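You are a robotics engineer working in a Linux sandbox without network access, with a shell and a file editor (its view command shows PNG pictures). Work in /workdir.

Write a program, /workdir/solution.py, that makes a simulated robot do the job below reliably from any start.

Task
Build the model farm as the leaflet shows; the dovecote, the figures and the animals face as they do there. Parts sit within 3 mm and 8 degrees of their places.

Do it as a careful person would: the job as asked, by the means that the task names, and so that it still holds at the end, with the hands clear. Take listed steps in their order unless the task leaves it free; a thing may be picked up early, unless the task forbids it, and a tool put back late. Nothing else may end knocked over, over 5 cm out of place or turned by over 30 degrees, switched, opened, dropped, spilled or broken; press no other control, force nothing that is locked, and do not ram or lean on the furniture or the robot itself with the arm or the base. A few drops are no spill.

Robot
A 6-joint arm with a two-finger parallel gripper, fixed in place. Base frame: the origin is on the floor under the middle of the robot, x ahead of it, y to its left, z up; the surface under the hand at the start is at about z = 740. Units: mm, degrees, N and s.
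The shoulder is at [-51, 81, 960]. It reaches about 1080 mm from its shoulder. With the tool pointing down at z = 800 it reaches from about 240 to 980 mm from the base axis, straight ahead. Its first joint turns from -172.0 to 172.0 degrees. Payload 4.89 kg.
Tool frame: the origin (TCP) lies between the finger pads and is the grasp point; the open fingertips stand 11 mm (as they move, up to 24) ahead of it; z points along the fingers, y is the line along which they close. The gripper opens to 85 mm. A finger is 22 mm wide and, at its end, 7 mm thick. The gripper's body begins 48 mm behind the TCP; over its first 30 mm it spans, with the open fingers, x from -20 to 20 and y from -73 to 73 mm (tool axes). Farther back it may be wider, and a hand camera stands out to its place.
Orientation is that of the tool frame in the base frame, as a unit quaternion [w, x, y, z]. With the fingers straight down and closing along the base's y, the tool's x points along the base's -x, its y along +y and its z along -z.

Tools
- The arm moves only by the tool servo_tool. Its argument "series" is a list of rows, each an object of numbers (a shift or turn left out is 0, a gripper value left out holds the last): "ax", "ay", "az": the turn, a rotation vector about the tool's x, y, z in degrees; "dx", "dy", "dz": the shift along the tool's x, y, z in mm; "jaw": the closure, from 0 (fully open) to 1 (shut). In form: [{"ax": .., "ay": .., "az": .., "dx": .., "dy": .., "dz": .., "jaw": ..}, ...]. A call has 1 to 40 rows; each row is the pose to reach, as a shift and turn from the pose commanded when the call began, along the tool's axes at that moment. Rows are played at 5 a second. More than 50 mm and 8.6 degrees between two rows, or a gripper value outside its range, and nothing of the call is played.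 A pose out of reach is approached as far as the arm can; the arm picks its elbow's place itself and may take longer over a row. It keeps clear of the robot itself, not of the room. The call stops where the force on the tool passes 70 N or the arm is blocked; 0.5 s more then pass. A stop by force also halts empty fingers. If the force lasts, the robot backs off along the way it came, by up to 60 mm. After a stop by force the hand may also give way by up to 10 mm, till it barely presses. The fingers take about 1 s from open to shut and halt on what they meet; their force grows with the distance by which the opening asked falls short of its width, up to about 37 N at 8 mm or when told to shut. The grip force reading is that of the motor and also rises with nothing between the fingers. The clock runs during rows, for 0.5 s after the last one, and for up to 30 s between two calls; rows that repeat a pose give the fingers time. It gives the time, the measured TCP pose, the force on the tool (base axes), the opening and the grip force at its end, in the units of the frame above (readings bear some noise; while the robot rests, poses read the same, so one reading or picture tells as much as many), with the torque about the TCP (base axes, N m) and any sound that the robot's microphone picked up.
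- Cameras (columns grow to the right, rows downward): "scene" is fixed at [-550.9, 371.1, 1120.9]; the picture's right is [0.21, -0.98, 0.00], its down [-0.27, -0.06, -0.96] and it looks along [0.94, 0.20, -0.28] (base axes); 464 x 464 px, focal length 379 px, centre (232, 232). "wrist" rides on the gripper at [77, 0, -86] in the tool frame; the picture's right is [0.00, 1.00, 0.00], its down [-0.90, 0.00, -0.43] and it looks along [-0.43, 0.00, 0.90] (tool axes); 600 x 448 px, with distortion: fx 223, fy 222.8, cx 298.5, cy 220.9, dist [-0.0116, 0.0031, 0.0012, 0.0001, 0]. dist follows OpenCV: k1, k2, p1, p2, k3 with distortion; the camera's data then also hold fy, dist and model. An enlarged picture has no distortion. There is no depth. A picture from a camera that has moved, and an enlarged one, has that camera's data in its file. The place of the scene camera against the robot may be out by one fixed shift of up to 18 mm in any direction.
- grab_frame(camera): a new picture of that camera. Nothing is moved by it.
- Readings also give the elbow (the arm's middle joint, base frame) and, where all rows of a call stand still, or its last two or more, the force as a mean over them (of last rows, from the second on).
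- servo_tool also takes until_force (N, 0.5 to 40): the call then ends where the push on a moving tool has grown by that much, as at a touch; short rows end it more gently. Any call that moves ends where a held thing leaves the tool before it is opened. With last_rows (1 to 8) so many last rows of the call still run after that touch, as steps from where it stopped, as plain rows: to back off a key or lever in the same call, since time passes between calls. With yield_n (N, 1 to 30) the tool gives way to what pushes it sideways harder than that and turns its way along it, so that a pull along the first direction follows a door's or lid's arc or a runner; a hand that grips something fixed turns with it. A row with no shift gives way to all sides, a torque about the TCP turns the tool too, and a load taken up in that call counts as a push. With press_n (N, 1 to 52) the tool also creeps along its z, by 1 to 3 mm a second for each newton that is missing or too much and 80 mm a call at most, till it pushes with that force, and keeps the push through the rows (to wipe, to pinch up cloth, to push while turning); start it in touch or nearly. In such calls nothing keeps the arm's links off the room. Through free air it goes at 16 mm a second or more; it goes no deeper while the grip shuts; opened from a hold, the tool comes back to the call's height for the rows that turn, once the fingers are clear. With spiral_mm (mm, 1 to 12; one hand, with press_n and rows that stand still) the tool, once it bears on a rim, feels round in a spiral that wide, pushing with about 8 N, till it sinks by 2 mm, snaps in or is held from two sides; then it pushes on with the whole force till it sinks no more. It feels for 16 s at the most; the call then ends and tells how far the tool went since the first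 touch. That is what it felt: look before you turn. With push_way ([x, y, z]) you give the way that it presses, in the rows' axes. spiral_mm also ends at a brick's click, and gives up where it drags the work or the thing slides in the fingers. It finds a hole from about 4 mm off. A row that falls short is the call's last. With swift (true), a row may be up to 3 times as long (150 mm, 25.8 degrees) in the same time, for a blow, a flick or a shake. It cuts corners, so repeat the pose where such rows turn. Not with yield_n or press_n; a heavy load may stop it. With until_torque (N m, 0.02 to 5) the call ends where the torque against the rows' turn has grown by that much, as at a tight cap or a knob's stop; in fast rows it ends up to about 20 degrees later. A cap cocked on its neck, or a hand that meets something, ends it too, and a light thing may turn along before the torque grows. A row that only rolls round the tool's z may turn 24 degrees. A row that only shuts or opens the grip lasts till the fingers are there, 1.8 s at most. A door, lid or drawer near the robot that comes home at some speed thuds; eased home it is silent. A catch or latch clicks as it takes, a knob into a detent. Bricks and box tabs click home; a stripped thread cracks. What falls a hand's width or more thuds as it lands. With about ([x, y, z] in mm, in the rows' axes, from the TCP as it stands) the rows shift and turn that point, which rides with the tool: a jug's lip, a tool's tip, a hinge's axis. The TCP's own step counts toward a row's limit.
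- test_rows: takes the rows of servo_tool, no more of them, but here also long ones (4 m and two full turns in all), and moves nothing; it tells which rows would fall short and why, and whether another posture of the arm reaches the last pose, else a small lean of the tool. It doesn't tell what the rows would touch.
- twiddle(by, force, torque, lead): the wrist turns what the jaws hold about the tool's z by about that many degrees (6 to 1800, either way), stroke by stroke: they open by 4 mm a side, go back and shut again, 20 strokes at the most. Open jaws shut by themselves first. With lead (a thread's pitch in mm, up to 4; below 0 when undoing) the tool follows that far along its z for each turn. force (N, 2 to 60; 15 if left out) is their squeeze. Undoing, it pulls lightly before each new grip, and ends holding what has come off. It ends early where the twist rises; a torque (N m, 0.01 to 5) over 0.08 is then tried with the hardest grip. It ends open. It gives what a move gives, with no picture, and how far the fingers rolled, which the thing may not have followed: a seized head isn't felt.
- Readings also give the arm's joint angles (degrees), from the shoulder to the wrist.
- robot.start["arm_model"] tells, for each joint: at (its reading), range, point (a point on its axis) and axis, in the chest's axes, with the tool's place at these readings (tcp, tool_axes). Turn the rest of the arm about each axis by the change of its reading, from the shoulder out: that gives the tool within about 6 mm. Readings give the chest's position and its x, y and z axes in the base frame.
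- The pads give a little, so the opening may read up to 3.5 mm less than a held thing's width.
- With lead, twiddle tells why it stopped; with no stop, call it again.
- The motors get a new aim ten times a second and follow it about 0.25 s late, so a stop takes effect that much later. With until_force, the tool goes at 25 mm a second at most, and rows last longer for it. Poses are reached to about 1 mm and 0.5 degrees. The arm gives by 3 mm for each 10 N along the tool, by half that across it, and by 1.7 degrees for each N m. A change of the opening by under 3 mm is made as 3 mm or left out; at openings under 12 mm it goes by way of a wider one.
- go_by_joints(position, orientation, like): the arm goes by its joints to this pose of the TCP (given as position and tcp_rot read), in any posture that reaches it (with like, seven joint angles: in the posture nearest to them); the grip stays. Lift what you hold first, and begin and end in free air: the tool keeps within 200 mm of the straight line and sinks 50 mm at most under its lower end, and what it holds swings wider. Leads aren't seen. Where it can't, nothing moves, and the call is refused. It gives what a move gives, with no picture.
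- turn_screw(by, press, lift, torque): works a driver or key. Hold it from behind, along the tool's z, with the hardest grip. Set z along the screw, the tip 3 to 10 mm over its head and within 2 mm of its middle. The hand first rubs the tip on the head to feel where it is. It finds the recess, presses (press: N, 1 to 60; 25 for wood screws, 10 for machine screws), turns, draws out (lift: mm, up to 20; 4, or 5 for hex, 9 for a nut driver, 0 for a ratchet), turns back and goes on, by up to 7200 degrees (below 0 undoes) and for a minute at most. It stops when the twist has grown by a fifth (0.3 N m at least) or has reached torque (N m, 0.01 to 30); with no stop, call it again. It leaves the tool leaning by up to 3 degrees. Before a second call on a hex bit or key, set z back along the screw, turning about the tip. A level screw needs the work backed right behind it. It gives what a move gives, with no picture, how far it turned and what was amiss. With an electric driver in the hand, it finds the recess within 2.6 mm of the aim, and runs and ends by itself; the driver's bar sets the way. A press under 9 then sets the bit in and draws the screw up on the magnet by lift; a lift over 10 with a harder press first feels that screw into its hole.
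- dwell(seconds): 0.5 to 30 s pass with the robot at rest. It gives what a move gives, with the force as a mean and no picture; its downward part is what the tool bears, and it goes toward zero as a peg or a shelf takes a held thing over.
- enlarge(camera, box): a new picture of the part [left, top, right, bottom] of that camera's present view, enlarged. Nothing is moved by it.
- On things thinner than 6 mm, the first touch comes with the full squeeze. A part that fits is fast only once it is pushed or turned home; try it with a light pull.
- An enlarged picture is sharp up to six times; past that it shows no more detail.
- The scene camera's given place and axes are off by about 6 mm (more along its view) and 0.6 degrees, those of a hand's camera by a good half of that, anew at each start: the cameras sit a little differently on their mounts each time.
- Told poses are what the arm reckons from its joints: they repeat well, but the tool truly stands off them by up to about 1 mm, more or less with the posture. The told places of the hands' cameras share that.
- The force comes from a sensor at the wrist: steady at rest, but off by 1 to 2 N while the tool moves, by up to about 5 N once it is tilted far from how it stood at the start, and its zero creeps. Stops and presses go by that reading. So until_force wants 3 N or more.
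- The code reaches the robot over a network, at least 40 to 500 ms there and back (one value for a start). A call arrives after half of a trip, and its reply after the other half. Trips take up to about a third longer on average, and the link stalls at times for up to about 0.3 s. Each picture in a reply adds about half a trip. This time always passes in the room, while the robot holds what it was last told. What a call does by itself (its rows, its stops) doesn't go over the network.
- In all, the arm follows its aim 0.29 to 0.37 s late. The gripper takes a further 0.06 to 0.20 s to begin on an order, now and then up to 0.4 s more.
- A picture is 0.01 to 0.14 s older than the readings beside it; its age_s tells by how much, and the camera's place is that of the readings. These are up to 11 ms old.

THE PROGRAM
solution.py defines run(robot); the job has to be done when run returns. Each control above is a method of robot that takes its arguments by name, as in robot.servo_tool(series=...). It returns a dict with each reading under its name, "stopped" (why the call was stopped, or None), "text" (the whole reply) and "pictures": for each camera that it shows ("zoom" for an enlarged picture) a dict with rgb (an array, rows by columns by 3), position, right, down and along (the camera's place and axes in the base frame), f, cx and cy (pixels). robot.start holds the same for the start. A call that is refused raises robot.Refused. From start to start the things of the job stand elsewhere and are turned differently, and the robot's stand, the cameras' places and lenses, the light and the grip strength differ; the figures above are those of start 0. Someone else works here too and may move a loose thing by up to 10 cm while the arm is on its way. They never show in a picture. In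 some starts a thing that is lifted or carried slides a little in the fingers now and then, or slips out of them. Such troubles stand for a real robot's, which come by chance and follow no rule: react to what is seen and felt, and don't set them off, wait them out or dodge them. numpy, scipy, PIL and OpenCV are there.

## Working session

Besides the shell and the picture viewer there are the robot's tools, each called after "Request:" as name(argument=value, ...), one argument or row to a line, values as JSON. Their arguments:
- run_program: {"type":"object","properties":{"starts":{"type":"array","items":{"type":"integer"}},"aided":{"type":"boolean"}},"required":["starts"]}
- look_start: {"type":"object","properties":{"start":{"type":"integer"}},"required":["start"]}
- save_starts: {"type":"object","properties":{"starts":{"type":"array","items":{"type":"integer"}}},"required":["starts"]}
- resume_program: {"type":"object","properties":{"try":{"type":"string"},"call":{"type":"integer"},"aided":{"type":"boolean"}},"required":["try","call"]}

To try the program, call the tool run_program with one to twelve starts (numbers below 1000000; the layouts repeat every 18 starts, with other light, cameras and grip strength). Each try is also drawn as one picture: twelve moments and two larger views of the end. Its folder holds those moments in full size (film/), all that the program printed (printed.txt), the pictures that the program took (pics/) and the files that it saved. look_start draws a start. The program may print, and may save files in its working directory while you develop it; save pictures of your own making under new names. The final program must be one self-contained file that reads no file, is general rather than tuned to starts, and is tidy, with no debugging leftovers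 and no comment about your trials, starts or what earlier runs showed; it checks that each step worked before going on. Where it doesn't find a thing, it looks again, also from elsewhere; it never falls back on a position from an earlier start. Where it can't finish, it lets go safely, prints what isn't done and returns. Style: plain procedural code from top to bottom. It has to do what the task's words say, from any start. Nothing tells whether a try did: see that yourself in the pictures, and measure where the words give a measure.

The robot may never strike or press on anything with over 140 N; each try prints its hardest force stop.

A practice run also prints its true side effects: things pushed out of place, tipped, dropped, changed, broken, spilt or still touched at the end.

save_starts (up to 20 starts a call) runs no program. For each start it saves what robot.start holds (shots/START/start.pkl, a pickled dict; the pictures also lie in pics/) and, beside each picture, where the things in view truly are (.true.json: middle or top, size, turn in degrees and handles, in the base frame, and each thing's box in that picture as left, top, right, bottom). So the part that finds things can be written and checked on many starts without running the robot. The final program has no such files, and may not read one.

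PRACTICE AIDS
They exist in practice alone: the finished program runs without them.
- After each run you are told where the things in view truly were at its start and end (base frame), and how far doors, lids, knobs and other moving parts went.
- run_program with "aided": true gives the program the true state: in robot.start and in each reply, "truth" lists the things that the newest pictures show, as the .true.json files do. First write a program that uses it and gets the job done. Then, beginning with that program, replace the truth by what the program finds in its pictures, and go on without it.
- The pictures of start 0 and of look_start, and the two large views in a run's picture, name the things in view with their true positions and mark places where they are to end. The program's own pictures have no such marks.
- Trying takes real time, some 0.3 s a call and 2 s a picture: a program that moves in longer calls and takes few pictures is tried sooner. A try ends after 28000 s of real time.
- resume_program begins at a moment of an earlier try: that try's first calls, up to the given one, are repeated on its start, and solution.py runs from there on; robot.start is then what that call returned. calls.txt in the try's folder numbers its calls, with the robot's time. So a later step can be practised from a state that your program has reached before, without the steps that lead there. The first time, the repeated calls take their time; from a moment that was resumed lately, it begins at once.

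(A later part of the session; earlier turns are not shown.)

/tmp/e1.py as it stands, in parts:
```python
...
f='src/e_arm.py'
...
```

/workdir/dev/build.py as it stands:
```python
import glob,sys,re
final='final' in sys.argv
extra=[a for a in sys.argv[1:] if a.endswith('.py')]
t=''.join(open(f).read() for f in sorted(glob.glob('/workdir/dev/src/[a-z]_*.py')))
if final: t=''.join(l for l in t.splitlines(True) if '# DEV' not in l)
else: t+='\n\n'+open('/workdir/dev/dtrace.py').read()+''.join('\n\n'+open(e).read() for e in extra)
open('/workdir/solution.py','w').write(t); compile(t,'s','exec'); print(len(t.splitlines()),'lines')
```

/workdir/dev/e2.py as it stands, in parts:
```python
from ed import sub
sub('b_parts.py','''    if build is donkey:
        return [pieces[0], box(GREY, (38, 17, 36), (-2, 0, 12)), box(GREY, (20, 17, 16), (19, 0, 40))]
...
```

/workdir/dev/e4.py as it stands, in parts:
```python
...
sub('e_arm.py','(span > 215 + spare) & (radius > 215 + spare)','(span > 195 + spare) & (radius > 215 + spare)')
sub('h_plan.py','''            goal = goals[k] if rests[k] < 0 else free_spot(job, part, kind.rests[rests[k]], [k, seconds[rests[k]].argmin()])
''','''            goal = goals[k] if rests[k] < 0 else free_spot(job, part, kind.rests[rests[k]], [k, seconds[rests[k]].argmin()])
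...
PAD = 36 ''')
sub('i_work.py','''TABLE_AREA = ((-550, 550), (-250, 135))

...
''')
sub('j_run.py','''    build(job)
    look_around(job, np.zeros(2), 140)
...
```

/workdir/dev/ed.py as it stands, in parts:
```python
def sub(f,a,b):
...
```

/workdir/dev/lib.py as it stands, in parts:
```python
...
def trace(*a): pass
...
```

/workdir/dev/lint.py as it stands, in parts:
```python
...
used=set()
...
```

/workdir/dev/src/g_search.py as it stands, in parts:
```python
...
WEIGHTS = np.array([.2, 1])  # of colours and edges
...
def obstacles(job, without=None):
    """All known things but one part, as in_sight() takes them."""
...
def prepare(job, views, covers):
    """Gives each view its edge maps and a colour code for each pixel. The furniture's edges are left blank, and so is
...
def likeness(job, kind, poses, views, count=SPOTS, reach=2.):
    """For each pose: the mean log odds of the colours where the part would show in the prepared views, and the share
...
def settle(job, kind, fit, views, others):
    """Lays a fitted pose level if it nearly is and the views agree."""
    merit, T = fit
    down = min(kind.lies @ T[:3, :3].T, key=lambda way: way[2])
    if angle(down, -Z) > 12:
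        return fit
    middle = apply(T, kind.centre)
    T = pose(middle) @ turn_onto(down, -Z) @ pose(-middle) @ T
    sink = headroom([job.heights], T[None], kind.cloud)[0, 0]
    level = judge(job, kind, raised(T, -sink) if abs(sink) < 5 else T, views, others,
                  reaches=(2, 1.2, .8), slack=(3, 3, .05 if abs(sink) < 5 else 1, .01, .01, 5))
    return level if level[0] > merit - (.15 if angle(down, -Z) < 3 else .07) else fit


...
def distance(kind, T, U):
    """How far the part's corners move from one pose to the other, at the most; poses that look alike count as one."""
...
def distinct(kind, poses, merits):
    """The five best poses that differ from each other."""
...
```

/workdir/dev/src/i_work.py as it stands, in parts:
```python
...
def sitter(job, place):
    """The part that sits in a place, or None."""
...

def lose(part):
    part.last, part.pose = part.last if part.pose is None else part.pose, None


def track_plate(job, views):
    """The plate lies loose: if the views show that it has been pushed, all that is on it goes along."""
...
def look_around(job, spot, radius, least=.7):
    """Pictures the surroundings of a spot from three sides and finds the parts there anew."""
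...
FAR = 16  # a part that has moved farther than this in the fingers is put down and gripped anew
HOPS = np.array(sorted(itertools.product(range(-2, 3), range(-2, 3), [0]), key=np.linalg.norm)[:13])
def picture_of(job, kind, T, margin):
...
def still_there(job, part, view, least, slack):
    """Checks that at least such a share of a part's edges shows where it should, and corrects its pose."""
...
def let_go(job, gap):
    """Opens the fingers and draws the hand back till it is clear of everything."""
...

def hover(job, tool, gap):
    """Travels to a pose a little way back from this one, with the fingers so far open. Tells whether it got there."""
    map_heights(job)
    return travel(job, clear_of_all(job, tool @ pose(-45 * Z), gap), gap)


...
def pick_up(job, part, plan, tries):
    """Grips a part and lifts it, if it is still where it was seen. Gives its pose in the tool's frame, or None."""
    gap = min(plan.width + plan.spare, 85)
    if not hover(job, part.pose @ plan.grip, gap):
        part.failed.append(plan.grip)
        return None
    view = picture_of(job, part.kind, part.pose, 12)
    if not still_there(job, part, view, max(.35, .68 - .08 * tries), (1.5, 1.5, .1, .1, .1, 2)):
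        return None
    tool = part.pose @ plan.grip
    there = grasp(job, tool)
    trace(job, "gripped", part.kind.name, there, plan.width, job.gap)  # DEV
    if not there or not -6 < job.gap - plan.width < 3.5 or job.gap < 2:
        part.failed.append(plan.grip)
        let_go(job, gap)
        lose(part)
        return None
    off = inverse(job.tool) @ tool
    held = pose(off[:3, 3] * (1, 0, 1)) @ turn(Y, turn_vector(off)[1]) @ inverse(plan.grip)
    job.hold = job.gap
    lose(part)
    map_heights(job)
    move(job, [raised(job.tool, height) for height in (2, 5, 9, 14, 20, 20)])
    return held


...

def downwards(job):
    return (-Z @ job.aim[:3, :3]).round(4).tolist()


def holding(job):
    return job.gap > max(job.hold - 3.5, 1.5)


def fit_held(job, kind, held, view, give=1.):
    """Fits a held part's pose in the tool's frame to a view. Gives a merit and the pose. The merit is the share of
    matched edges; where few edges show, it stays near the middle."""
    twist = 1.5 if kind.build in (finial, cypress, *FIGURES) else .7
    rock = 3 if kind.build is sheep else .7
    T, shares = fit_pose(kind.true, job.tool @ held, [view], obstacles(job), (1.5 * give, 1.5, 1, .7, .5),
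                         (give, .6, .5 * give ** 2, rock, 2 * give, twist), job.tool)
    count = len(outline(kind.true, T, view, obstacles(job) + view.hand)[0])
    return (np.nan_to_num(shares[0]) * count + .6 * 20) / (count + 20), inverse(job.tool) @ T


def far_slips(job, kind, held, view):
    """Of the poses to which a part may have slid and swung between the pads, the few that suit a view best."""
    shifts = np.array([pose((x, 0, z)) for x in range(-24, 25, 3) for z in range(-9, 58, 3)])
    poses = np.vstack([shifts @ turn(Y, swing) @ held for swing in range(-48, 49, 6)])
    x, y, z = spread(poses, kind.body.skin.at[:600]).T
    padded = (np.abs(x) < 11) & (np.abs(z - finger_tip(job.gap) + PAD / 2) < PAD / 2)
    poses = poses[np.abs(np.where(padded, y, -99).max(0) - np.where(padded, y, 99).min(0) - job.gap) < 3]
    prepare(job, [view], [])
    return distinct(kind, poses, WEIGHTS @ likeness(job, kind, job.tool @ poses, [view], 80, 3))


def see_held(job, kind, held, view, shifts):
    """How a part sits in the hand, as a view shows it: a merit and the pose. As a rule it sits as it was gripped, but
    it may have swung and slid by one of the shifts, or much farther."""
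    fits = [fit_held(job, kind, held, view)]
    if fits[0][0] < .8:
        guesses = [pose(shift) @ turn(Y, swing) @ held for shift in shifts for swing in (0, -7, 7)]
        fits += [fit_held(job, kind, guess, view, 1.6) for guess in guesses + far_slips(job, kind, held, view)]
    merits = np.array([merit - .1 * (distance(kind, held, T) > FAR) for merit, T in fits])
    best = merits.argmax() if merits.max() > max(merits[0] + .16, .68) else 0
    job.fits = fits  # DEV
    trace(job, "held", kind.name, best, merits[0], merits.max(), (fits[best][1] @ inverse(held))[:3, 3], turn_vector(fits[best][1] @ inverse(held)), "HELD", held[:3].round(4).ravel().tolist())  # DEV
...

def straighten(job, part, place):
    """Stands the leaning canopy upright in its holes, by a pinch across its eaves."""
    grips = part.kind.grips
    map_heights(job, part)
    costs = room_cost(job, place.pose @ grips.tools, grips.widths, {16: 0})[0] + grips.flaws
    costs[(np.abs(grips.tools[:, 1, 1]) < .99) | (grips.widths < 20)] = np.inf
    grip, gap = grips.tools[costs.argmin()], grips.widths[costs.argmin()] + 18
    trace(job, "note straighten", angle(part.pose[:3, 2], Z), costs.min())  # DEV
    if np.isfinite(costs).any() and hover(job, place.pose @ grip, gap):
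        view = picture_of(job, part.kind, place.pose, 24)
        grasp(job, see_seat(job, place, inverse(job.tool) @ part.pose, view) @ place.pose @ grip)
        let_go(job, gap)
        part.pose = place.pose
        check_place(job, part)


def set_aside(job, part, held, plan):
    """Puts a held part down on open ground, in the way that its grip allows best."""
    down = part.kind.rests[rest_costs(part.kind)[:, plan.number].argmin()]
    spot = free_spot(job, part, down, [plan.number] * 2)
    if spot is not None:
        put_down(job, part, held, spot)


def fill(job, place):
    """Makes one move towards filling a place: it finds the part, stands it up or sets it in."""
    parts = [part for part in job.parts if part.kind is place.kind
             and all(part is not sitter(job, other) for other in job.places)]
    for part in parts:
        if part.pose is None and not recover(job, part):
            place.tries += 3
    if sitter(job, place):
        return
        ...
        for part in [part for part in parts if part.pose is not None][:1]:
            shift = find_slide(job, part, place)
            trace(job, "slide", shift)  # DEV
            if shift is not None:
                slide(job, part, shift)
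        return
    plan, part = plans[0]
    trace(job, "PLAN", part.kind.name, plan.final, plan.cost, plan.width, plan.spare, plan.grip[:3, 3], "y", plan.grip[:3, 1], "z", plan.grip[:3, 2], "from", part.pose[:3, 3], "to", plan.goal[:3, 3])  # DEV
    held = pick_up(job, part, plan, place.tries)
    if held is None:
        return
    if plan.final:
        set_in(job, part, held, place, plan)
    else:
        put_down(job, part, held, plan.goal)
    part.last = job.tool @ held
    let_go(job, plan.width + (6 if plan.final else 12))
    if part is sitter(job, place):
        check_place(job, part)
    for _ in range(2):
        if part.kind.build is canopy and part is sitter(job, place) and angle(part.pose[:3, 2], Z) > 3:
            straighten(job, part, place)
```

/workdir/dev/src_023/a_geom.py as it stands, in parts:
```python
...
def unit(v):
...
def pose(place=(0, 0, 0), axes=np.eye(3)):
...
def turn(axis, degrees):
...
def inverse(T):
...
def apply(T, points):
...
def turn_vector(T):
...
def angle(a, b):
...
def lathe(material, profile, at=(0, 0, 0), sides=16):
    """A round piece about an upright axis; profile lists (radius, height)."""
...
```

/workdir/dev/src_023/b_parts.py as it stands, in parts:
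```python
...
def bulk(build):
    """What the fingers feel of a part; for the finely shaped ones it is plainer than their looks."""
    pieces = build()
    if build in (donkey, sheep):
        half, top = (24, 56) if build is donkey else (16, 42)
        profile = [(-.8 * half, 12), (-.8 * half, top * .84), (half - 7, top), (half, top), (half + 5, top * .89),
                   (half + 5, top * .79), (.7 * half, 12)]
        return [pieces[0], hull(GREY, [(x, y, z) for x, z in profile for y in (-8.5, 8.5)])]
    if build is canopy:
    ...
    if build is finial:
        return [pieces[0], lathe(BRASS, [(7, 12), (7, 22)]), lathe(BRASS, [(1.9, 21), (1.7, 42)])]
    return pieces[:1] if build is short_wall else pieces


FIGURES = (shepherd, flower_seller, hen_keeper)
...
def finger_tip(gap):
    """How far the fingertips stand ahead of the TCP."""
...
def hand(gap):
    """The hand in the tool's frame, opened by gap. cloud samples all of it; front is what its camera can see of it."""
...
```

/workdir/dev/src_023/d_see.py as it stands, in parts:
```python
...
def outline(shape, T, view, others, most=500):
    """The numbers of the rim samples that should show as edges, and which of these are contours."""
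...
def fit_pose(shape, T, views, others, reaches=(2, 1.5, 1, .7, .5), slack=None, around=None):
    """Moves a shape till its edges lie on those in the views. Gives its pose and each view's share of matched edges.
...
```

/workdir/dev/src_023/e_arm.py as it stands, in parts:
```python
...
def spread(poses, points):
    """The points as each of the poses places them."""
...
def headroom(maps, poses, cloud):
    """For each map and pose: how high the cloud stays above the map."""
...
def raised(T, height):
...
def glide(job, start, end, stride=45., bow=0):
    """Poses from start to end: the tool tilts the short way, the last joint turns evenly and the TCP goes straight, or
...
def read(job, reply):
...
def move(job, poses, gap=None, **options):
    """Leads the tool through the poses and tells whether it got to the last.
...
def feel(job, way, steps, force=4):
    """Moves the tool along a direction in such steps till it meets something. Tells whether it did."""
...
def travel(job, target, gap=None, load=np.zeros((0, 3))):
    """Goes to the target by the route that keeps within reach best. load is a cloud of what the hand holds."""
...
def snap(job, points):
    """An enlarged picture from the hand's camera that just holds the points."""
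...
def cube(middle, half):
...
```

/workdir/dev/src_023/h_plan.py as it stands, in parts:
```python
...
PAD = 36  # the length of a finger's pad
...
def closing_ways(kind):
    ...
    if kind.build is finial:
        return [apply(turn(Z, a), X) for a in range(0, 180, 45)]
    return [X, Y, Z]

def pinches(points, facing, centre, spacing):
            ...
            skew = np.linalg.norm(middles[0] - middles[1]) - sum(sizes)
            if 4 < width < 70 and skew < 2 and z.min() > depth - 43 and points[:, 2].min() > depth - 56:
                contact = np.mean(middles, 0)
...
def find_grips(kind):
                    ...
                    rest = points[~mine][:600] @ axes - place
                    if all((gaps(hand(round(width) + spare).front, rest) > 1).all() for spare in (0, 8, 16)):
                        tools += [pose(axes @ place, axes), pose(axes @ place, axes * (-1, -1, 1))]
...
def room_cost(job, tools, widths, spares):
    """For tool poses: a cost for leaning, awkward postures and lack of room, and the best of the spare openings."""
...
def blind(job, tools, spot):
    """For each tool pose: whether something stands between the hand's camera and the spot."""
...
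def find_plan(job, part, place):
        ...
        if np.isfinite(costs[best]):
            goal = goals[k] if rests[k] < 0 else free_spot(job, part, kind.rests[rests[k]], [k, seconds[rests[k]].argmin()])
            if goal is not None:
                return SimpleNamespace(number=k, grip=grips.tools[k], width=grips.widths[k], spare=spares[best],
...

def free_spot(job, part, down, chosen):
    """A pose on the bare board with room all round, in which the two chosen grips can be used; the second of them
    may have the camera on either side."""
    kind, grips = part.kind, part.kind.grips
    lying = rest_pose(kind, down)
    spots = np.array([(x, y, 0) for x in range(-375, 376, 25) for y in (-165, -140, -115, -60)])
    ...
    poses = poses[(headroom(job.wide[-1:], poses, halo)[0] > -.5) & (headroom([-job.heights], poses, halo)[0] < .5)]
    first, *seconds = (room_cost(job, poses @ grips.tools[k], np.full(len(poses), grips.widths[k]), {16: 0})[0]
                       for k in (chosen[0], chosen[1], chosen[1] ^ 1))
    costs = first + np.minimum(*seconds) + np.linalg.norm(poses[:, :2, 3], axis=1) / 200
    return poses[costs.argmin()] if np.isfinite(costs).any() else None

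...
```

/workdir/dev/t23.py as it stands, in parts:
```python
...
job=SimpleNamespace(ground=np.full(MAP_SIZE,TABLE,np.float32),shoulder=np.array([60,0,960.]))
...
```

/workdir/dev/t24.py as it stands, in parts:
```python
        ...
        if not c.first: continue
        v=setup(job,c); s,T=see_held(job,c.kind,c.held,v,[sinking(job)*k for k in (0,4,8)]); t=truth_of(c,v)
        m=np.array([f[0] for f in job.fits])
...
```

```bash
cd /workdir/dev; python - <<'E'
from ed import sub
t=open('src/i_work.py').read()
a=t.index('def downwards(job):')
t=t[:a]+'''def downwards(job):
    return (-Z @ job.aim[:3, :3]).round(4).tolist()


def sinking(job):
    """The way in which a part slides between the pads, in the tool's frame."""
    return unit(np.multiply(downwards(job), (1, 0, 1)))


def holding(job):
    return job.gap > max(job.hold - 3.5, 1.5)


def height_over(job, held, goal):
    return (job.tool @ held - goal)[2, 3]


def fit_held(job, kind, held, view, give=1.):
    """Fits a held part's pose in the tool's frame to a view. Gives a merit and the pose. The merit is the share of
    matched edges; where few edges show, it stays near the middle."""
    twist = 1.5 if kind.build in (finial, cypress, *FIGURES) else .7
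    rock = 3 if kind.build is sheep else .7
    T, shares = fit_pose(kind.true, job.tool @ held, [view], obstacles(job), (1.5 * give, 1.5, 1, .7, .5),
                         (give, .6, .5 * give ** 2, rock, 2 * give, twist), job.tool)
    count = len(outline(kind.true, T, view, obstacles(job) + view.hand)[0])
    return (np.nan_to_num(shares[0]) * count + .6 * 20) / (count + 20), inverse(job.tool) @ T


def far_slips(job, kind, view):
    """Of all poses to which the held part may have slid and swung between the pads, the few that suit a view best."""
    shifts = np.array([pose((x, 0, z)) for x in range(-24, 25, 3) for z in range(-3, 58, 3)])
    poses = np.vstack([shifts @ turn(Y, swing) @ job.held for swing in range(-48, 49, 6)])
    x, y, z = spread(poses, kind.body.skin.at[:600]).T
    padded = (np.abs(x) < 11) & (np.abs(z - finger_tip(job.gap) + PAD / 2) < PAD / 2)
    poses = poses[np.abs(np.where(padded, y, -99).max(0) - np.where(padded, y, 99).min(0) - job.gap) < 3]
    prepare(job, [view], [])
    return distinct(kind, poses, WEIGHTS @ likeness(job, kind, job.tool @ poses, [view], 80, 3))


def see_held(job, kind, view, gauged):
    """How the held part sits in the hand, as a view shows it: a merit and the pose.

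    As a rule it sits as it did, but it may have slid and swung. If its height has just been gauged, after it failed
    to go in, then a swing or a shift to the side is likely.
    """
    fits = [fit_held(job, kind, job.held, view)]
    if gauged or fits[0][0] < .8:
        shifts = np.outer((0, -3, 3), np.cross(Y, sinking(job))) if gauged else np.outer((0, 4, 8), sinking(job))
        guesses = [pose(shift) @ turn(Y, swing) @ job.held for shift in shifts for swing in (0, -7, 7)]
        fits += [fit_held(job, kind, guess, view, 1.6) for guess in guesses + far_slips(job, kind, view)]
    doubts = [(.06 if gauged and abs(height_over(job, T, job.tool @ job.held)) < 2.5 else .16)
              + .15 * (distance(kind, job.held, T) > FAR) + (merit < .68) for merit, T in fits[1:]]
    best = np.argmax([merit - doubt for (merit, _), doubt in zip(fits, [0] + doubts)])
    job.fits = fits  # DEV
    trace(job, "held", kind.name, best, fits[0][0], max(f[0] for f in fits) if best == 0 else fits[best][0], (fits[best][1] @ inverse(job.held))[:3, 3], turn_vector(fits[best][1] @ inverse(job.held)), "HELD", job.held[:3].round(4).ravel().tolist())  # DEV
    return fits[best]


def see_seat(job, place, T, view):
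    """The share of a place's edges that a view shows, and by how much the place lies off its expected pose. T is the
    pose of the part that is to go there."""
    others = [(part.kind.shape, part.pose, 1.5) for part in job.parts
              if part.pose is not None and part.kind.build not in place.bearers] + [(place.kind.shape, T, .6)]
    U, shares = fit_pose(place.seat, job.plate, [view], others, (2, 1.3, .8, .5),
                         (.7, .7, .15, .01, .01, .7 if place.bearers else .1), raised(place.pose, place.kind.depth))
    seat = U @ inverse(job.plate) if shares[0] > .5 else np.eye(4)
    trace(job, "seat", shares, apply(seat, place.pose[:3, 3]) - place.pose[:3, 3], turn_vector(seat)[2])  # DEV
    return shares[0], seat


def carry(job, kind, goal, gauged=False):
    """Takes the held part over its goal, so high that it hits nothing if it slides down in the fingers, and looks at
    it there. Tells whether it got there and sits about as it did."""
    before, load = job.held, apply(job.held, kind.cloud)
    load = np.vstack([load, load + Z * max(finger_tip(job.gap) - load[:, 2].min() - 10, 0)])
    tool = goal @ inverse(job.held)
    tool = raised(tool, 18 - headroom(job.wide[-1:], tool[None], np.vstack([hand(round(job.gap)).cloud, load]))[0, 0])
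    if not (any(holding(job) and travel(job, tool, load=load) for _ in range(3)) and holding(job)):
        return False
    merit, job.held = see_held(job, kind, picture_of(job, kind, job.tool @ job.held, 20), gauged)
    return merit > .35 and distance(kind, before, job.held) < FAR


def spare_spot(job, part):
    """A pose on open ground in which the held part can be left with the least turning, or None."""
    grips = [(inverse(job.held), round(job.gap))]
    rests = sorted(part.kind.rests, key=lambda down: -down @ job.held[2, :3])
    return next((spot for spot in (free_spot(job, part, down, grips, grips) for down in rests) if spot is not None), None)


def put_down(job, part, goal):
    """Lowers the held part to a pose on open ground. If none is given, or the part has slid too far for it, it goes to
    a spare spot."""
    for _ in range(3):
        goal = spare_spot(job, part) if goal is None and holding(job) else goal
        if goal is not None and carry(job, part.kind, goal):
            target = raised(goal, 9) @ inverse(job.held)
            if move(job, glide(job, job.tool, target, 4) + [target], until_force=4):
                feel(job, -Z, [.7] * 28 + [2] * 30, 3)
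            part.pose = raised(job.tool @ job.held, -height_over(job, job.held, goal))
            return
        goal = None
    if holding(job):
        feel(job, -Z, [2] * 150, 3)


def touch_down(job, goal, depth):
    """Brings the held part over its goal and lowers it till it meets something, slowly at the socket's rim and floor."""
    seat, height = goal @ inverse(job.held), height_over(job, job.held, goal)
    over = raised(seat, height)
    move(job, glide(job, job.tool, over, 2)[:-1] + [over] * 2)
    heights = np.r_[height:depth + 2.5:-1.3, depth + 2.5:depth - 2:-.6, depth - 2.5:1.5:-1, 1.5:-5:-.6]
    if move(job, [raised(seat, level) for level in heights[heights < height]], until_force=4):
        feel(job, -Z, [.8] * 15)
    trace(job, "down", height_over(job, job.held, goal))  # DEV


def lift_off(job, height):
    move(job, [raised(job.aim, rise) for rise in np.linspace(1, height, 4)])


def line_up(job, place, goal):
    """Lowers the held part till it is just over its place, and looks at both. Gives the goal as it is seen there, or
    None if the place is not as it should be."""
    kind = place.kind
    over = raised(goal, kind.depth + 9) @ inverse(job.held)
    move(job, glide(job, job.tool, over, 4) + [over] * 2, until_force=4)
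    if blind(job, job.tool[None], goal[:3, 3] + (kind.depth + 9) * Z)[0] or not holding(job):
        return goal
    view = picture_of(job, kind, job.tool @ job.held, 26)
    before = job.held  # DEV
    merit, job.held = fit_held(job, kind, job.held, view)
    trace(job, "held", kind.name, 0, merit, merit, (job.held @ inverse(before))[:3, 3], turn_vector(job.held @ inverse(before)), "HELD", before[:3].round(4).ravel().tolist())  # DEV
    share, seat = see_seat(job, place, job.tool @ job.held, view)
    return None if share < .5 and place.tries < 3 else seat @ goal


def insert(job, depth, felt, goal, firm, attempt):
    """Leads the held part from just over its goal into it. Tells whether it went in, both by its pose in the hand as
    it is seen and as it was felt.

    The first two attempts go straight in, and in the second a firm grip feels round in a spiral; later ones try spot
    after spot.
    """
    for number, shift in enumerate(HOPS[:1 if attempt < 2 else None]):
        if number:
            lift_off(job, depth + 4.5 - min(height_over(job, job.held, goal), depth))
        if holding(job):
            touch_down(job, pose(shift @ job.farm[:3, :3]) @ goal, depth)
        left = height_over(job, job.held, goal)
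        if holding(job) and 1.5 < left < (depth + 9 if firm and attempt < 2 else depth - 4):
            spiral = {"spiral_mm": 2.5} if attempt == 1 and left > depth - 4 else {}
            move(job, [job.aim] * 5, press_n=8, push_way=downwards(job), **spiral)
            trace(job, "spiral" if spiral else "press", height_over(job, job.held, goal))  # DEV
        left = max(height_over(job, job.held, goal), height_over(job, felt, goal))
        if not holding(job) or left < depth / 2 - .5:
            return holding(job) and left > -5
    return False


def gauge(job, goal, depth):
    """Touches the rim beside a socket with the held part, to feel how far this has sunk in the fingers. Tells whether
    the rim is about where it should be."""
    lift_off(job, depth + 5 - min(height_over(job, job.held, goal), 0))
    goals = np.array([pose(apply(turn(Z, heading), 4.5 * X)) @ goal for heading in (45, 135, 225, 315)])
    costs = room_cost(job, raised(goals, depth) @ inverse(job.held), np.full(4, round(job.gap)), {0: 0})[0]
    touch_down(job, goals[costs.argmin()], depth)
    early = height_over(job, job.held, goal) - depth
    trace(job, "gauge", early)  # DEV
    if 1.2 < early < FAR:
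        job.held = pose(sinking(job) * early / (sinking(job) @ downwards(job))) @ job.held
    return -5 < early < FAR


def set_in(job, place, plan):
    """Carries the held part to its place and sets it in. Tells whether it went in."""
    kind = place.kind
    for attempt in range(4):
        felt = job.held
        goal = line_up(job, place, plan.goal) if carry(job, kind, plan.goal, attempt % 2) else None
        if goal is None:
            return False
        if insert(job, kind.depth, felt, goal, kind.grips.flaws[plan.number] < 5, attempt):
            return True
        job.held = felt
        if attempt == 3 or not holding(job) or not gauge(job, plan.goal, kind.depth):
            return False


def check_place(job, part):
    """Looks whether the plate has moved and whether a part that was just let go of stands in its place."""
    view = snap(job, np.vstack([apply(part.pose, part.kind.corners), cube((*part.pose[:2, 3] * .6, 10), (110, 80, 10))]))
    track_plate(job, [view])
    still_there(job, part, view, .6, (1, 1, .5, .5, .5, 2))


'''+t[t.index('def straighten('):t.index('def set_aside(')]+t[t.index('def fill('):]
open('src/i_work.py','w').write(t)
sub('i_work.py','see_seat(job, place, inverse(job.tool) @ part.pose, view) @','see_seat(job, place, part.pose, view)[1] @')
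sub('i_work.py','''    held = pick_up(job, part, plan, place.tries)
    if held is None:
        return
    if plan.final:
        set_in(job, part, held, place, plan)
    else:
        put_down(job, part, held, plan.goal)
    part.last = job.tool @ held
    let_go(job, plan.width + (6 if plan.final else 12))
    if part is sitter(job, place):
        check_place(job, part)
''','''    if not pick_up(job, part, plan, place.tries):
        return
    if not plan.final:
        put_down(job, part, plan.goal)
        leave(job, part, plan.width + 12)
    elif set_in(job, place, plan):
        part.pose = plan.goal
        leave(job, part, plan.width + 6)
        check_place(job, part)
    else:
        part.failed.append(plan.grip)
        put_down(job, part, None)
        leave(job, part, plan.width + 12)
        look_around(job, np.zeros(2), 140)
''')
sub('i_work.py','''def hover(job''','''def leave(job, part, gap):
    part.last = job.tool @ job.held
    let_go(job, min(gap, 85))


def hover(job''')
sub('i_work.py','''    """Grips a part and lifts it, if it is still where it was seen. Gives its pose in the tool's frame, or None."""''',
'''    """Grips a part and lifts it, if it is still where it was seen, and tells whether it did. job.held is then its pose
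    in the tool's frame."""''')
sub('i_work.py','''        part.failed.append(plan.grip)
        return None
    view''','''        part.failed.append(plan.grip)
        return False
    view''')
sub('i_work.py','''(1.5, 1.5, .1, .1, .1, 2)):
        return None''','''(1.5, 1.5, .1, .1, .1, 2)):
        return False''')
sub('i_work.py','''        lose(part)
        return None
    off = inverse(job.tool) @ tool
    held = pose(''','''        lose(part)
        return False
    off = inverse(job.tool) @ tool
    job.held = pose(''')
sub('i_work.py','''(2, 5, 9, 14, 20, 20)])
    return held''','''(2, 5, 9, 14, 20, 20)])
    return True''')
sub('j_run.py','hold=0,','hold=0, held=None,')
sub('h_plan.py','''def free_spot(job, part, down, chosen):
    """A pose on the bare board with room all round, in which the two chosen grips can be used; the second of them
    may have the camera on either side."""
    kind, grips = part.kind, part.kind.grips
''','''def free_spot(job, part, down, firsts, seconds):
    """A pose on the bare board with room all round, in which one of the first grips and one of the second can be used.
    A grip is the tool's pose in the part's frame and the width."""
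    kind = part.kind
''')
sub('h_plan.py','''    first, *seconds = (room_cost(job, poses @ grips.tools[k], np.full(len(poses), grips.widths[k]), {16: 0})[0]
                       for k in (chosen[0], chosen[1], chosen[1] ^ 1))
    costs = first + np.minimum(*seconds) + np.linalg.norm(poses[:, :2, 3], axis=1) / 200
''','''    costs = np.linalg.norm(poses[:, :2, 3], axis=1) / 200
    for grips in (firsts, seconds):
        costs += np.min([room_cost(job, poses @ tool, np.full(len(poses), width), {16: 0})[0] for tool, width in grips], 0)
''')
sub('h_plan.py','''            goal = goals[k] if rests[k] < 0 else free_spot(job, part, kind.rests[rests[k]], [k, seconds[rests[k]].argmin()])
''','''            second = seconds[rests[k]].argmin()
            first, *others = ((grips.tools[n], grips.widths[n]) for n in (k, second, second ^ 1))  # camera on either side
            goal = goals[k] if rests[k] < 0 else free_spot(job, part, kind.rests[rests[k]], [first], others)
''')
sub('h_plan.py','4 < width < 70','4 < width < 77')
sub('h_plan.py','''for a in range(0, 180, 45)]''','''for a in np.arange(22.5, 180, 45)]''')
sub('h_plan.py','hand(round(width) + spare)','hand(min(round(width) + spare, 85))')
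sub('b_parts.py','lathe(BRASS, [(7, 12), (7, 22)])','lathe(BRASS, [(7.6, 12), (7.6, 22)], sides=8)')
sub('g_search.py','if angle(down, -Z) > 12:','if angle(down, -Z) > (24 if kind.build is finial else 12):')
E
python build.py; python lint.py; python t23.py 0 long_wall finial barn_roof
```

```text
1968 lines
shadows arch {'outline'}
shadows prism {'outline'}
shadows hidden {'leave'}
shadows bulk {'build'}
shadows hand {'outline'}
shadows make_kind {'build'}
shadows make_parts {'build'}
shadows viewpoint {'distance'}
shadows look {'distance'}
unused {'run'}
long wall 1 2 1
barn roof 1 [0.0, -0.7, 0.7]:NONE0 [0.0, 0.0, 1.0]:NONE0 2 1
finial 1 2 2
```

```bash
cd /workdir/dev; sed -i 's/def leave(/def release(/; s/ leave(job, part/ release(job, part/' src/i_work.py; python build.py; python lint.py | grep -v shadows; sed -i 's/s,T=see_held(job,c.kind,c.held,v,\[sinking(job)\*k for k in (0,4,8)\])/job.held=c.held; s,T=see_held(job,c.kind,v,False)/' t24.py; python t24.py 023_start1812 022_start1806
```

```text
1968 lines
unused {'run'}
023_start1812 2s
  long wall#101 0.12 near 0.19[-0,0,-7d] far 0.94[18,2,37d] -> [18,2,37d] true[23,-0]t38
  well#212 0.70 near 0.92[-1,3,0d] far 0.83[0,1,-1d] -> [-1,3,0d] true[-1,2]t2
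  dovecote loft#280 0.59 near 0.59[-0,-0,-1d] far 0.97[-0,30,-1d] -> [-0,30,-1d] true[0,29]t3
022_start1806 3s
  canopy#350 0.78 near 0.94[3,1,-3d] far 0.74[9,2,-46d] -> [3,1,-3d] true[2,1]t1
  finial#406 0.64 near 0.74[-1,4,-1d] far 0.75[24,0,-48d] -> [0,0,0d] true[-0,-1]t4
  cypress#437 0.71 near 0.79[1,4,-2d] far 0.86[6,0,-6d] -> [-0,0,-0d] true[0,3]t-0
```

Request:
run_program(
  starts=[1812,1807,1813,1801,1805,1817],
  aided=true,
)

```text
start 1812: the program ran to its end; ended at 989 s after 412 calls; force stops 0; side effects: none; picture: runs/024_start1812/film.png
truly, at the start (base frame, mm): long barn wall middle [353.0, 757.0, 789.0], turned -45.0 degrees; short barn wall middle [272.0, 838.0, 789.0], turned -45.0 degrees; short barn wall middle [131.0, 733.0, 789.0], turned 174.0 degrees; barn post middle [269.0, 743.0, 788.0], turned -45.0 degrees; barn post middle [304.0, 707.0, 788.0], turned -45.0 degrees; clay donkey middle [289.0, 532.0, 780.0], turned 125.0 degrees; barn beam middle [315.0, 401.0, 758.0], turned -72.0 degrees; barn roof middle [163.0, 604.0, 779.0], turned 141.0 degrees; dovecote foot middle [693.0, 396.0, 782.0], turned -45.0 degrees; dovecote loft middle [527.0, 258.0, 777.0], turned -45.0 degrees; dovecote roof middle [583.0, 195.0, 775.0], turned -45.0 degrees; brass finial middle [474.0, 295.0, 773.0], turned 3.0 degrees; model cypress middle [813.0, 297.0, 807.0], turned -45.0 degrees; model cypress middle [764.0, 248.0, 807.0], turned -45.0 degrees; model well middle [749.0, 340.0, 768.0], turned -45.0 degrees; well canopy middle [655.0, 76.0, 763.0], turned 43.0 degrees
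truly, at the end (base frame, mm): long barn wall middle [488.0, 609.0, 799.0], turned -45.0 degrees; short barn wall middle [508.0, 545.0, 799.0], turned 135.0 degrees; short barn wall middle [424.0, 628.0, 799.0], turned 135.0 degrees; barn post middle [394.0, 598.0, 798.0], turned 45.0 degrees; barn post middle [477.0, 515.0, 798.0], turned -45.0 degrees; clay donkey middle [457.0, 575.0, 790.0], turned -45.0 degrees; barn beam middle [436.0, 556.0, 831.0], turned -45.0 degrees; barn roof middle [464.0, 584.0, 857.0], turned 135.0 degrees; dovecote foot middle [580.0, 480.0, 792.0], turned -45.0 degrees; dovecote loft middle [580.0, 481.0, 839.0], turned -45.0 degrees; dovecote roof middle [580.0, 481.0, 879.0], turned -45.0 degrees; brass finial middle [581.0, 481.0, 912.0], turned -120.0 degrees; model cypress middle [624.0, 451.0, 817.0], turned -45.0 degrees; model cypress middle [554.0, 531.0, 817.0], turned 135.0 degrees; model well middle [493.0, 437.0, 778.0], turned -45.0 degrees; well canopy middle [493.0, 437.0, 808.0], turned 135.0 degrees
The farm is built.

start 1807: the program ran to its end; ended at 1351 s after 662 calls; force stops 0; side effects: none; picture: runs/024_start1807/film.png
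truly, at the start (base frame, mm): long barn wall middle [353.0, 686.0, 789.0], turned -45.0 degrees; short barn wall middle [213.0, 818.0, 746.0], turned 58.0 degrees; short barn wall middle [219.0, 714.0, 789.0], turned -45.0 degrees; barn post middle [269.0, 672.0, 788.0], turned -45.0 degrees; barn post middle [304.0, 636.0, 788.0], turned -45.0 degrees; clay donkey middle [345.0, 596.0, 780.0], turned -45.0 degrees; barn beam middle [287.0, 396.0, 758.0], turned -53.0 degrees; barn roof middle [205.0, 549.0, 779.0], turned 28.0 degrees; dovecote foot middle [693.0, 325.0, 782.0], turned -45.0 degrees; dovecote loft middle [527.0, 187.0, 777.0], turned -45.0 degrees; dovecote roof middle [548.0, 94.0, 775.0], turned -100.0 degrees; brass finial middle [486.0, 226.0, 773.0], turned -76.0 degrees; model cypress middle [813.0, 226.0, 807.0], turned -45.0 degrees; model cypress middle [764.0, 177.0, 807.0], turned -45.0 degrees; model well middle [749.0, 269.0, 768.0], turned -45.0 degrees; well canopy middle [621.0, 43.0, 759.0], turned -91.0 degrees
truly, at the end (base frame, mm): long barn wall middle [488.0, 537.0, 799.0], turned -45.0 degrees; short barn wall middle [424.0, 557.0, 799.0], turned -45.0 degrees; barn post middle [394.0, 527.0, 798.0], turned -135.0 degrees; barn post middle [478.0, 444.0, 798.0], turned -135.0 degrees; clay donkey middle [458.0, 504.0, 790.0], turned -45.0 degrees; barn beam middle [437.0, 485.0, 831.0], turned -45.0 degrees; barn roof middle [463.0, 512.0, 857.0], turned -45.0 degrees; dovecote foot middle [580.0, 410.0, 792.0], turned -44.0 degrees; dovecote loft middle [580.0, 411.0, 839.0], turned -44.0 degrees; dovecote roof middle [657.0, 342.0, 775.0], turned 145.0 degrees; model cypress middle [813.0, 226.0, 807.0], turned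 -45.0 degrees; model cypress middle [764.0, 177.0, 807.0], turned -45.0 degrees; model well middle [493.0, 366.0, 778.0], turned 135.0 degrees; well canopy middle [493.0, 366.0, 808.0], turned 135.0 degrees; clay shepherd middle [626.0, 272.0, 786.0], turned -45.0 degrees; clay lavender seller middle [665.0, 233.0, 786.0], turned -45.0 degrees
Not done: dovecote roof, finial, cypress, cypress, sheep, shepherd, flower seller, hen keeper

start 1813: the program ran to its end; ended at 986 s after 414 calls; force stops 0; side effects: none; picture: runs/024_start1813/film.png
truly, at the start (base frame, mm): long barn wall middle [389.0, 721.0, 789.0], turned -45.0 degrees; short barn wall middle [252.0, 655.0, 789.0], turned -45.0 degrees; short barn wall middle [173.0, 711.0, 789.0], turned -96.0 degrees; barn post middle [304.0, 707.0, 788.0], turned -45.0 degrees; barn post middle [339.0, 672.0, 788.0], turned -45.0 degrees; clay donkey middle [318.0, 520.0, 780.0], turned 43.0 degrees; barn beam middle [416.0, 320.0, 758.0], turned 128.0 degrees; barn roof middle [187.0, 564.0, 779.0], turned -50.0 degrees; dovecote foot middle [728.0, 361.0, 782.0], turned -45.0 degrees; dovecote loft middle [562.0, 223.0, 777.0], turned -45.0 degrees; dovecote roof middle [619.0, 159.0, 775.0], turned -45.0 degrees; brass finial middle [279.0, 438.0, 773.0], turned -121.0 degrees; model cypress middle [849.0, 262.0, 807.0], turned -45.0 degrees; model cypress middle [799.0, 212.0, 807.0], turned -45.0 degrees; model well middle [785.0, 304.0, 768.0], turned -45.0 degrees; well canopy middle [676.0, 45.0, 758.0], turned -101.0 degrees
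truly, at the end (base frame, mm): long barn wall middle [523.0, 573.0, 799.0], turned -45.0 degrees; short barn wall middle [460.0, 593.0, 799.0], turned -45.0 degrees; short barn wall middle [543.0, 509.0, 799.0], turned 135.0 degrees; barn post middle [430.0, 563.0, 798.0], turned -135.0 degrees; barn post middle [514.0, 479.0, 798.0], turned -135.0 degrees; clay donkey middle [493.0, 539.0, 790.0], turned -45.0 degrees; barn beam middle [471.0, 521.0, 831.0], turned 135.0 degrees; barn roof middle [499.0, 548.0, 857.0], turned 135.0 degrees; dovecote foot middle [615.0, 445.0, 792.0], turned -45.0 degrees; dovecote loft middle [615.0, 445.0, 839.0], turned -45.0 degrees; dovecote roof middle [616.0, 445.0, 879.0], turned 45.0 degrees; brass finial middle [616.0, 445.0, 912.0], turned 86.0 degrees; model cypress middle [590.0, 495.0, 817.0], turned -44.0 degrees; model cypress middle [659.0, 416.0, 817.0], turned -45.0 degrees; model well middle [528.0, 401.0, 778.0], turned -45.0 degrees; well canopy middle [528.0, 400.0, 808.0], turned -45.0 degrees
The farm is built.

start 1801: the program ran to its end; ended at 997 s after 427 calls; force stops 0; side effects: none; picture: runs/024_start1801/film.png
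truly, at the start (base frame, mm): long barn wall middle [459.0, 721.0, 789.0], turned -45.0 degrees; short barn wall middle [378.0, 803.0, 789.0], turned -45.0 degrees; short barn wall middle [274.0, 738.0, 789.0], turned -27.0 degrees; barn post middle [375.0, 707.0, 788.0], turned -45.0 degrees; barn post middle [410.0, 672.0, 788.0], turned -45.0 degrees; clay donkey middle [451.0, 631.0, 780.0], turned -45.0 degrees; barn beam middle [420.0, 352.0, 758.0], turned -48.0 degrees; barn roof middle [330.0, 572.0, 779.0], turned 68.0 degrees; dovecote foot middle [799.0, 361.0, 782.0], turned -45.0 degrees; dovecote loft middle [677.0, 230.0, 777.0], turned 132.0 degrees; dovecote roof middle [656.0, 126.0, 775.0], turned -2.0 degrees; brass finial middle [503.0, 340.0, 773.0], turned -53.0 degrees; model cypress middle [919.0, 262.0, 807.0], turned -45.0 degrees; model cypress middle [870.0, 212.0, 807.0], turned -45.0 degrees; model well middle [856.0, 304.0, 768.0], turned -45.0 degrees; well canopy middle [726.0, 34.0, 763.0], turned -25.0 degrees
truly, at the end (base frame, mm): short barn wall middle [614.0, 509.0, 799.0], turned 136.0 degrees; short barn wall middle [529.0, 593.0, 799.0], turned -45.0 degrees; barn post middle [583.0, 479.0, 798.0], turned -45.0 degrees; barn post middle [500.0, 563.0, 798.0], turned -135.0 degrees; clay donkey middle [563.0, 539.0, 790.0], turned -45.0 degrees; barn beam middle [541.0, 522.0, 831.0], turned 135.0 degrees; barn roof middle [568.0, 549.0, 857.0], turned -45.0 degrees; dovecote foot middle [686.0, 445.0, 792.0], turned -45.0 degrees; dovecote loft middle [685.0, 445.0, 839.0], turned -45.0 degrees; dovecote roof middle [685.0, 446.0, 879.0], turned -45.0 degrees; brass finial middle [686.0, 446.0, 912.0], turned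 8.0 degrees; model cypress middle [730.0, 415.0, 817.0], turned 45.0 degrees; model cypress middle [660.0, 495.0, 817.0], turned -43.0 degrees; model well middle [599.0, 401.0, 778.0], turned 136.0 degrees; well canopy middle [599.0, 401.0, 808.0], turned 135.0 degrees; clay shepherd middle [466.0, 519.0, 796.0], turned -45.0 degrees
The farm is built.

start 1805: the program ran to its end; ended at 1032 s after 392 calls; force stops 0; side effects: none; picture: runs/024_start1805/film.png
truly, at the start (base frame, mm): long barn wall middle [353.0, 686.0, 789.0], turned -45.0 degrees; short barn wall middle [272.0, 767.0, 789.0], turned -45.0 degrees; short barn wall middle [193.0, 727.0, 789.0], turned -46.0 degrees; barn post middle [269.0, 672.0, 788.0], turned -45.0 degrees; barn post middle [304.0, 636.0, 788.0], turned -45.0 degrees; clay donkey middle [288.0, 529.0, 780.0], turned -3.0 degrees; barn beam middle [358.0, 349.0, 758.0], turned -22.0 degrees; barn roof middle [153.0, 609.0, 779.0], turned 123.0 degrees; dovecote foot middle [693.0, 325.0, 782.0], turned -45.0 degrees; dovecote loft middle [527.0, 187.0, 777.0], turned -45.0 degrees; dovecote roof middle [583.0, 124.0, 775.0], turned -45.0 degrees; brass finial middle [424.0, 265.0, 773.0], turned -24.0 degrees; model cypress middle [813.0, 226.0, 807.0], turned -45.0 degrees; model cypress middle [764.0, 177.0, 807.0], turned -45.0 degrees; model well middle [749.0, 269.0, 768.0], turned -45.0 degrees; well canopy middle [626.0, 15.0, 758.0], turned 162.0 degrees
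truly, at the end (base frame, mm): long barn wall middle [488.0, 537.0, 799.0], turned -45.0 degrees; short barn wall middle [508.0, 474.0, 799.0], turned 135.0 degrees; short barn wall middle [424.0, 557.0, 799.0], turned -45.0 degrees; barn post middle [478.0, 444.0, 798.0], turned -45.0 degrees; barn post middle [394.0, 527.0, 798.0], turned 45.0 degrees; clay donkey middle [458.0, 505.0, 790.0], turned -45.0 degrees; barn beam middle [436.0, 485.0, 831.0], turned -46.0 degrees; barn roof middle [463.0, 513.0, 857.0], turned -45.0 degrees; dovecote foot middle [580.0, 410.0, 792.0], turned -45.0 degrees; dovecote loft middle [580.0, 409.0, 839.0], turned -45.0 degrees; dovecote roof middle [580.0, 409.0, 879.0], turned 45.0 degrees; brass finial middle [580.0, 409.0, 912.0], turned -28.0 degrees; model cypress middle [624.0, 380.0, 817.0], turned 45.0 degrees; model cypress middle [554.0, 459.0, 817.0], turned 44.0 degrees; model well middle [493.0, 366.0, 778.0], turned -45.0 degrees; well canopy middle [493.0, 365.0, 808.0], turned 135.0 degrees
The farm is built.

start 1817: the program ran to its end; ended at 1053 s after 432 calls; force stops 0; side effects: none; picture: runs/024_start1817/film.png
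truly, at the start (base frame, mm): long barn wall middle [318.0, 721.0, 789.0], turned -45.0 degrees; short barn wall middle [237.0, 803.0, 789.0], turned -45.0 degrees; short barn wall middle [184.0, 750.0, 789.0], turned -45.0 degrees; barn post middle [233.0, 707.0, 788.0], turned -45.0 degrees; barn post middle [269.0, 672.0, 788.0], turned -45.0 degrees; clay donkey middle [362.0, 328.0, 780.0], turned 89.0 degrees; barn beam middle [233.0, 440.0, 758.0], turned 48.0 degrees; barn roof middle [70.0, 623.0, 779.0], turned 68.0 degrees; dovecote foot middle [658.0, 361.0, 782.0], turned -45.0 degrees; dovecote loft middle [491.0, 223.0, 777.0], turned -45.0 degrees; dovecote roof middle [548.0, 159.0, 775.0], turned -45.0 degrees; brass finial middle [266.0, 352.0, 761.0], turned -5.0 degrees; model cypress middle [778.0, 262.0, 807.0], turned -45.0 degrees; model cypress middle [728.0, 212.0, 807.0], turned -45.0 degrees; model well middle [714.0, 304.0, 768.0], turned -45.0 degrees; well canopy middle [380.0, 199.0, 747.0], turned 97.0 degrees
truly, at the end (base frame, mm): short barn wall middle [473.0, 509.0, 799.0], turned 136.0 degrees; short barn wall middle [388.0, 592.0, 799.0], turned -45.0 degrees; barn post middle [443.0, 479.0, 798.0], turned -45.0 degrees; barn post middle [359.0, 563.0, 798.0], turned 45.0 degrees; clay donkey middle [423.0, 539.0, 790.0], turned -45.0 degrees; barn beam middle [400.0, 521.0, 831.0], turned -45.0 degrees; barn roof middle [428.0, 548.0, 857.0], turned -45.0 degrees; dovecote foot middle [545.0, 445.0, 792.0], turned -45.0 degrees; dovecote loft middle [545.0, 446.0, 839.0], turned -45.0 degrees; dovecote roof middle [545.0, 446.0, 879.0], turned -45.0 degrees; brass finial middle [545.0, 446.0, 912.0], turned -79.0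 degrees; model cypress middle [589.0, 416.0, 817.0], turned -45.0 degrees; model cypress middle [519.0, 495.0, 817.0], turned 136.0 degrees; model well middle [457.0, 401.0, 778.0], turned -45.0 degrees; well canopy middle [456.0, 401.0, 808.0], turned 136.0 degrees; clay shepherd middle [325.0, 519.0, 796.0], turned -45.0 degrees
The farm is built.
```

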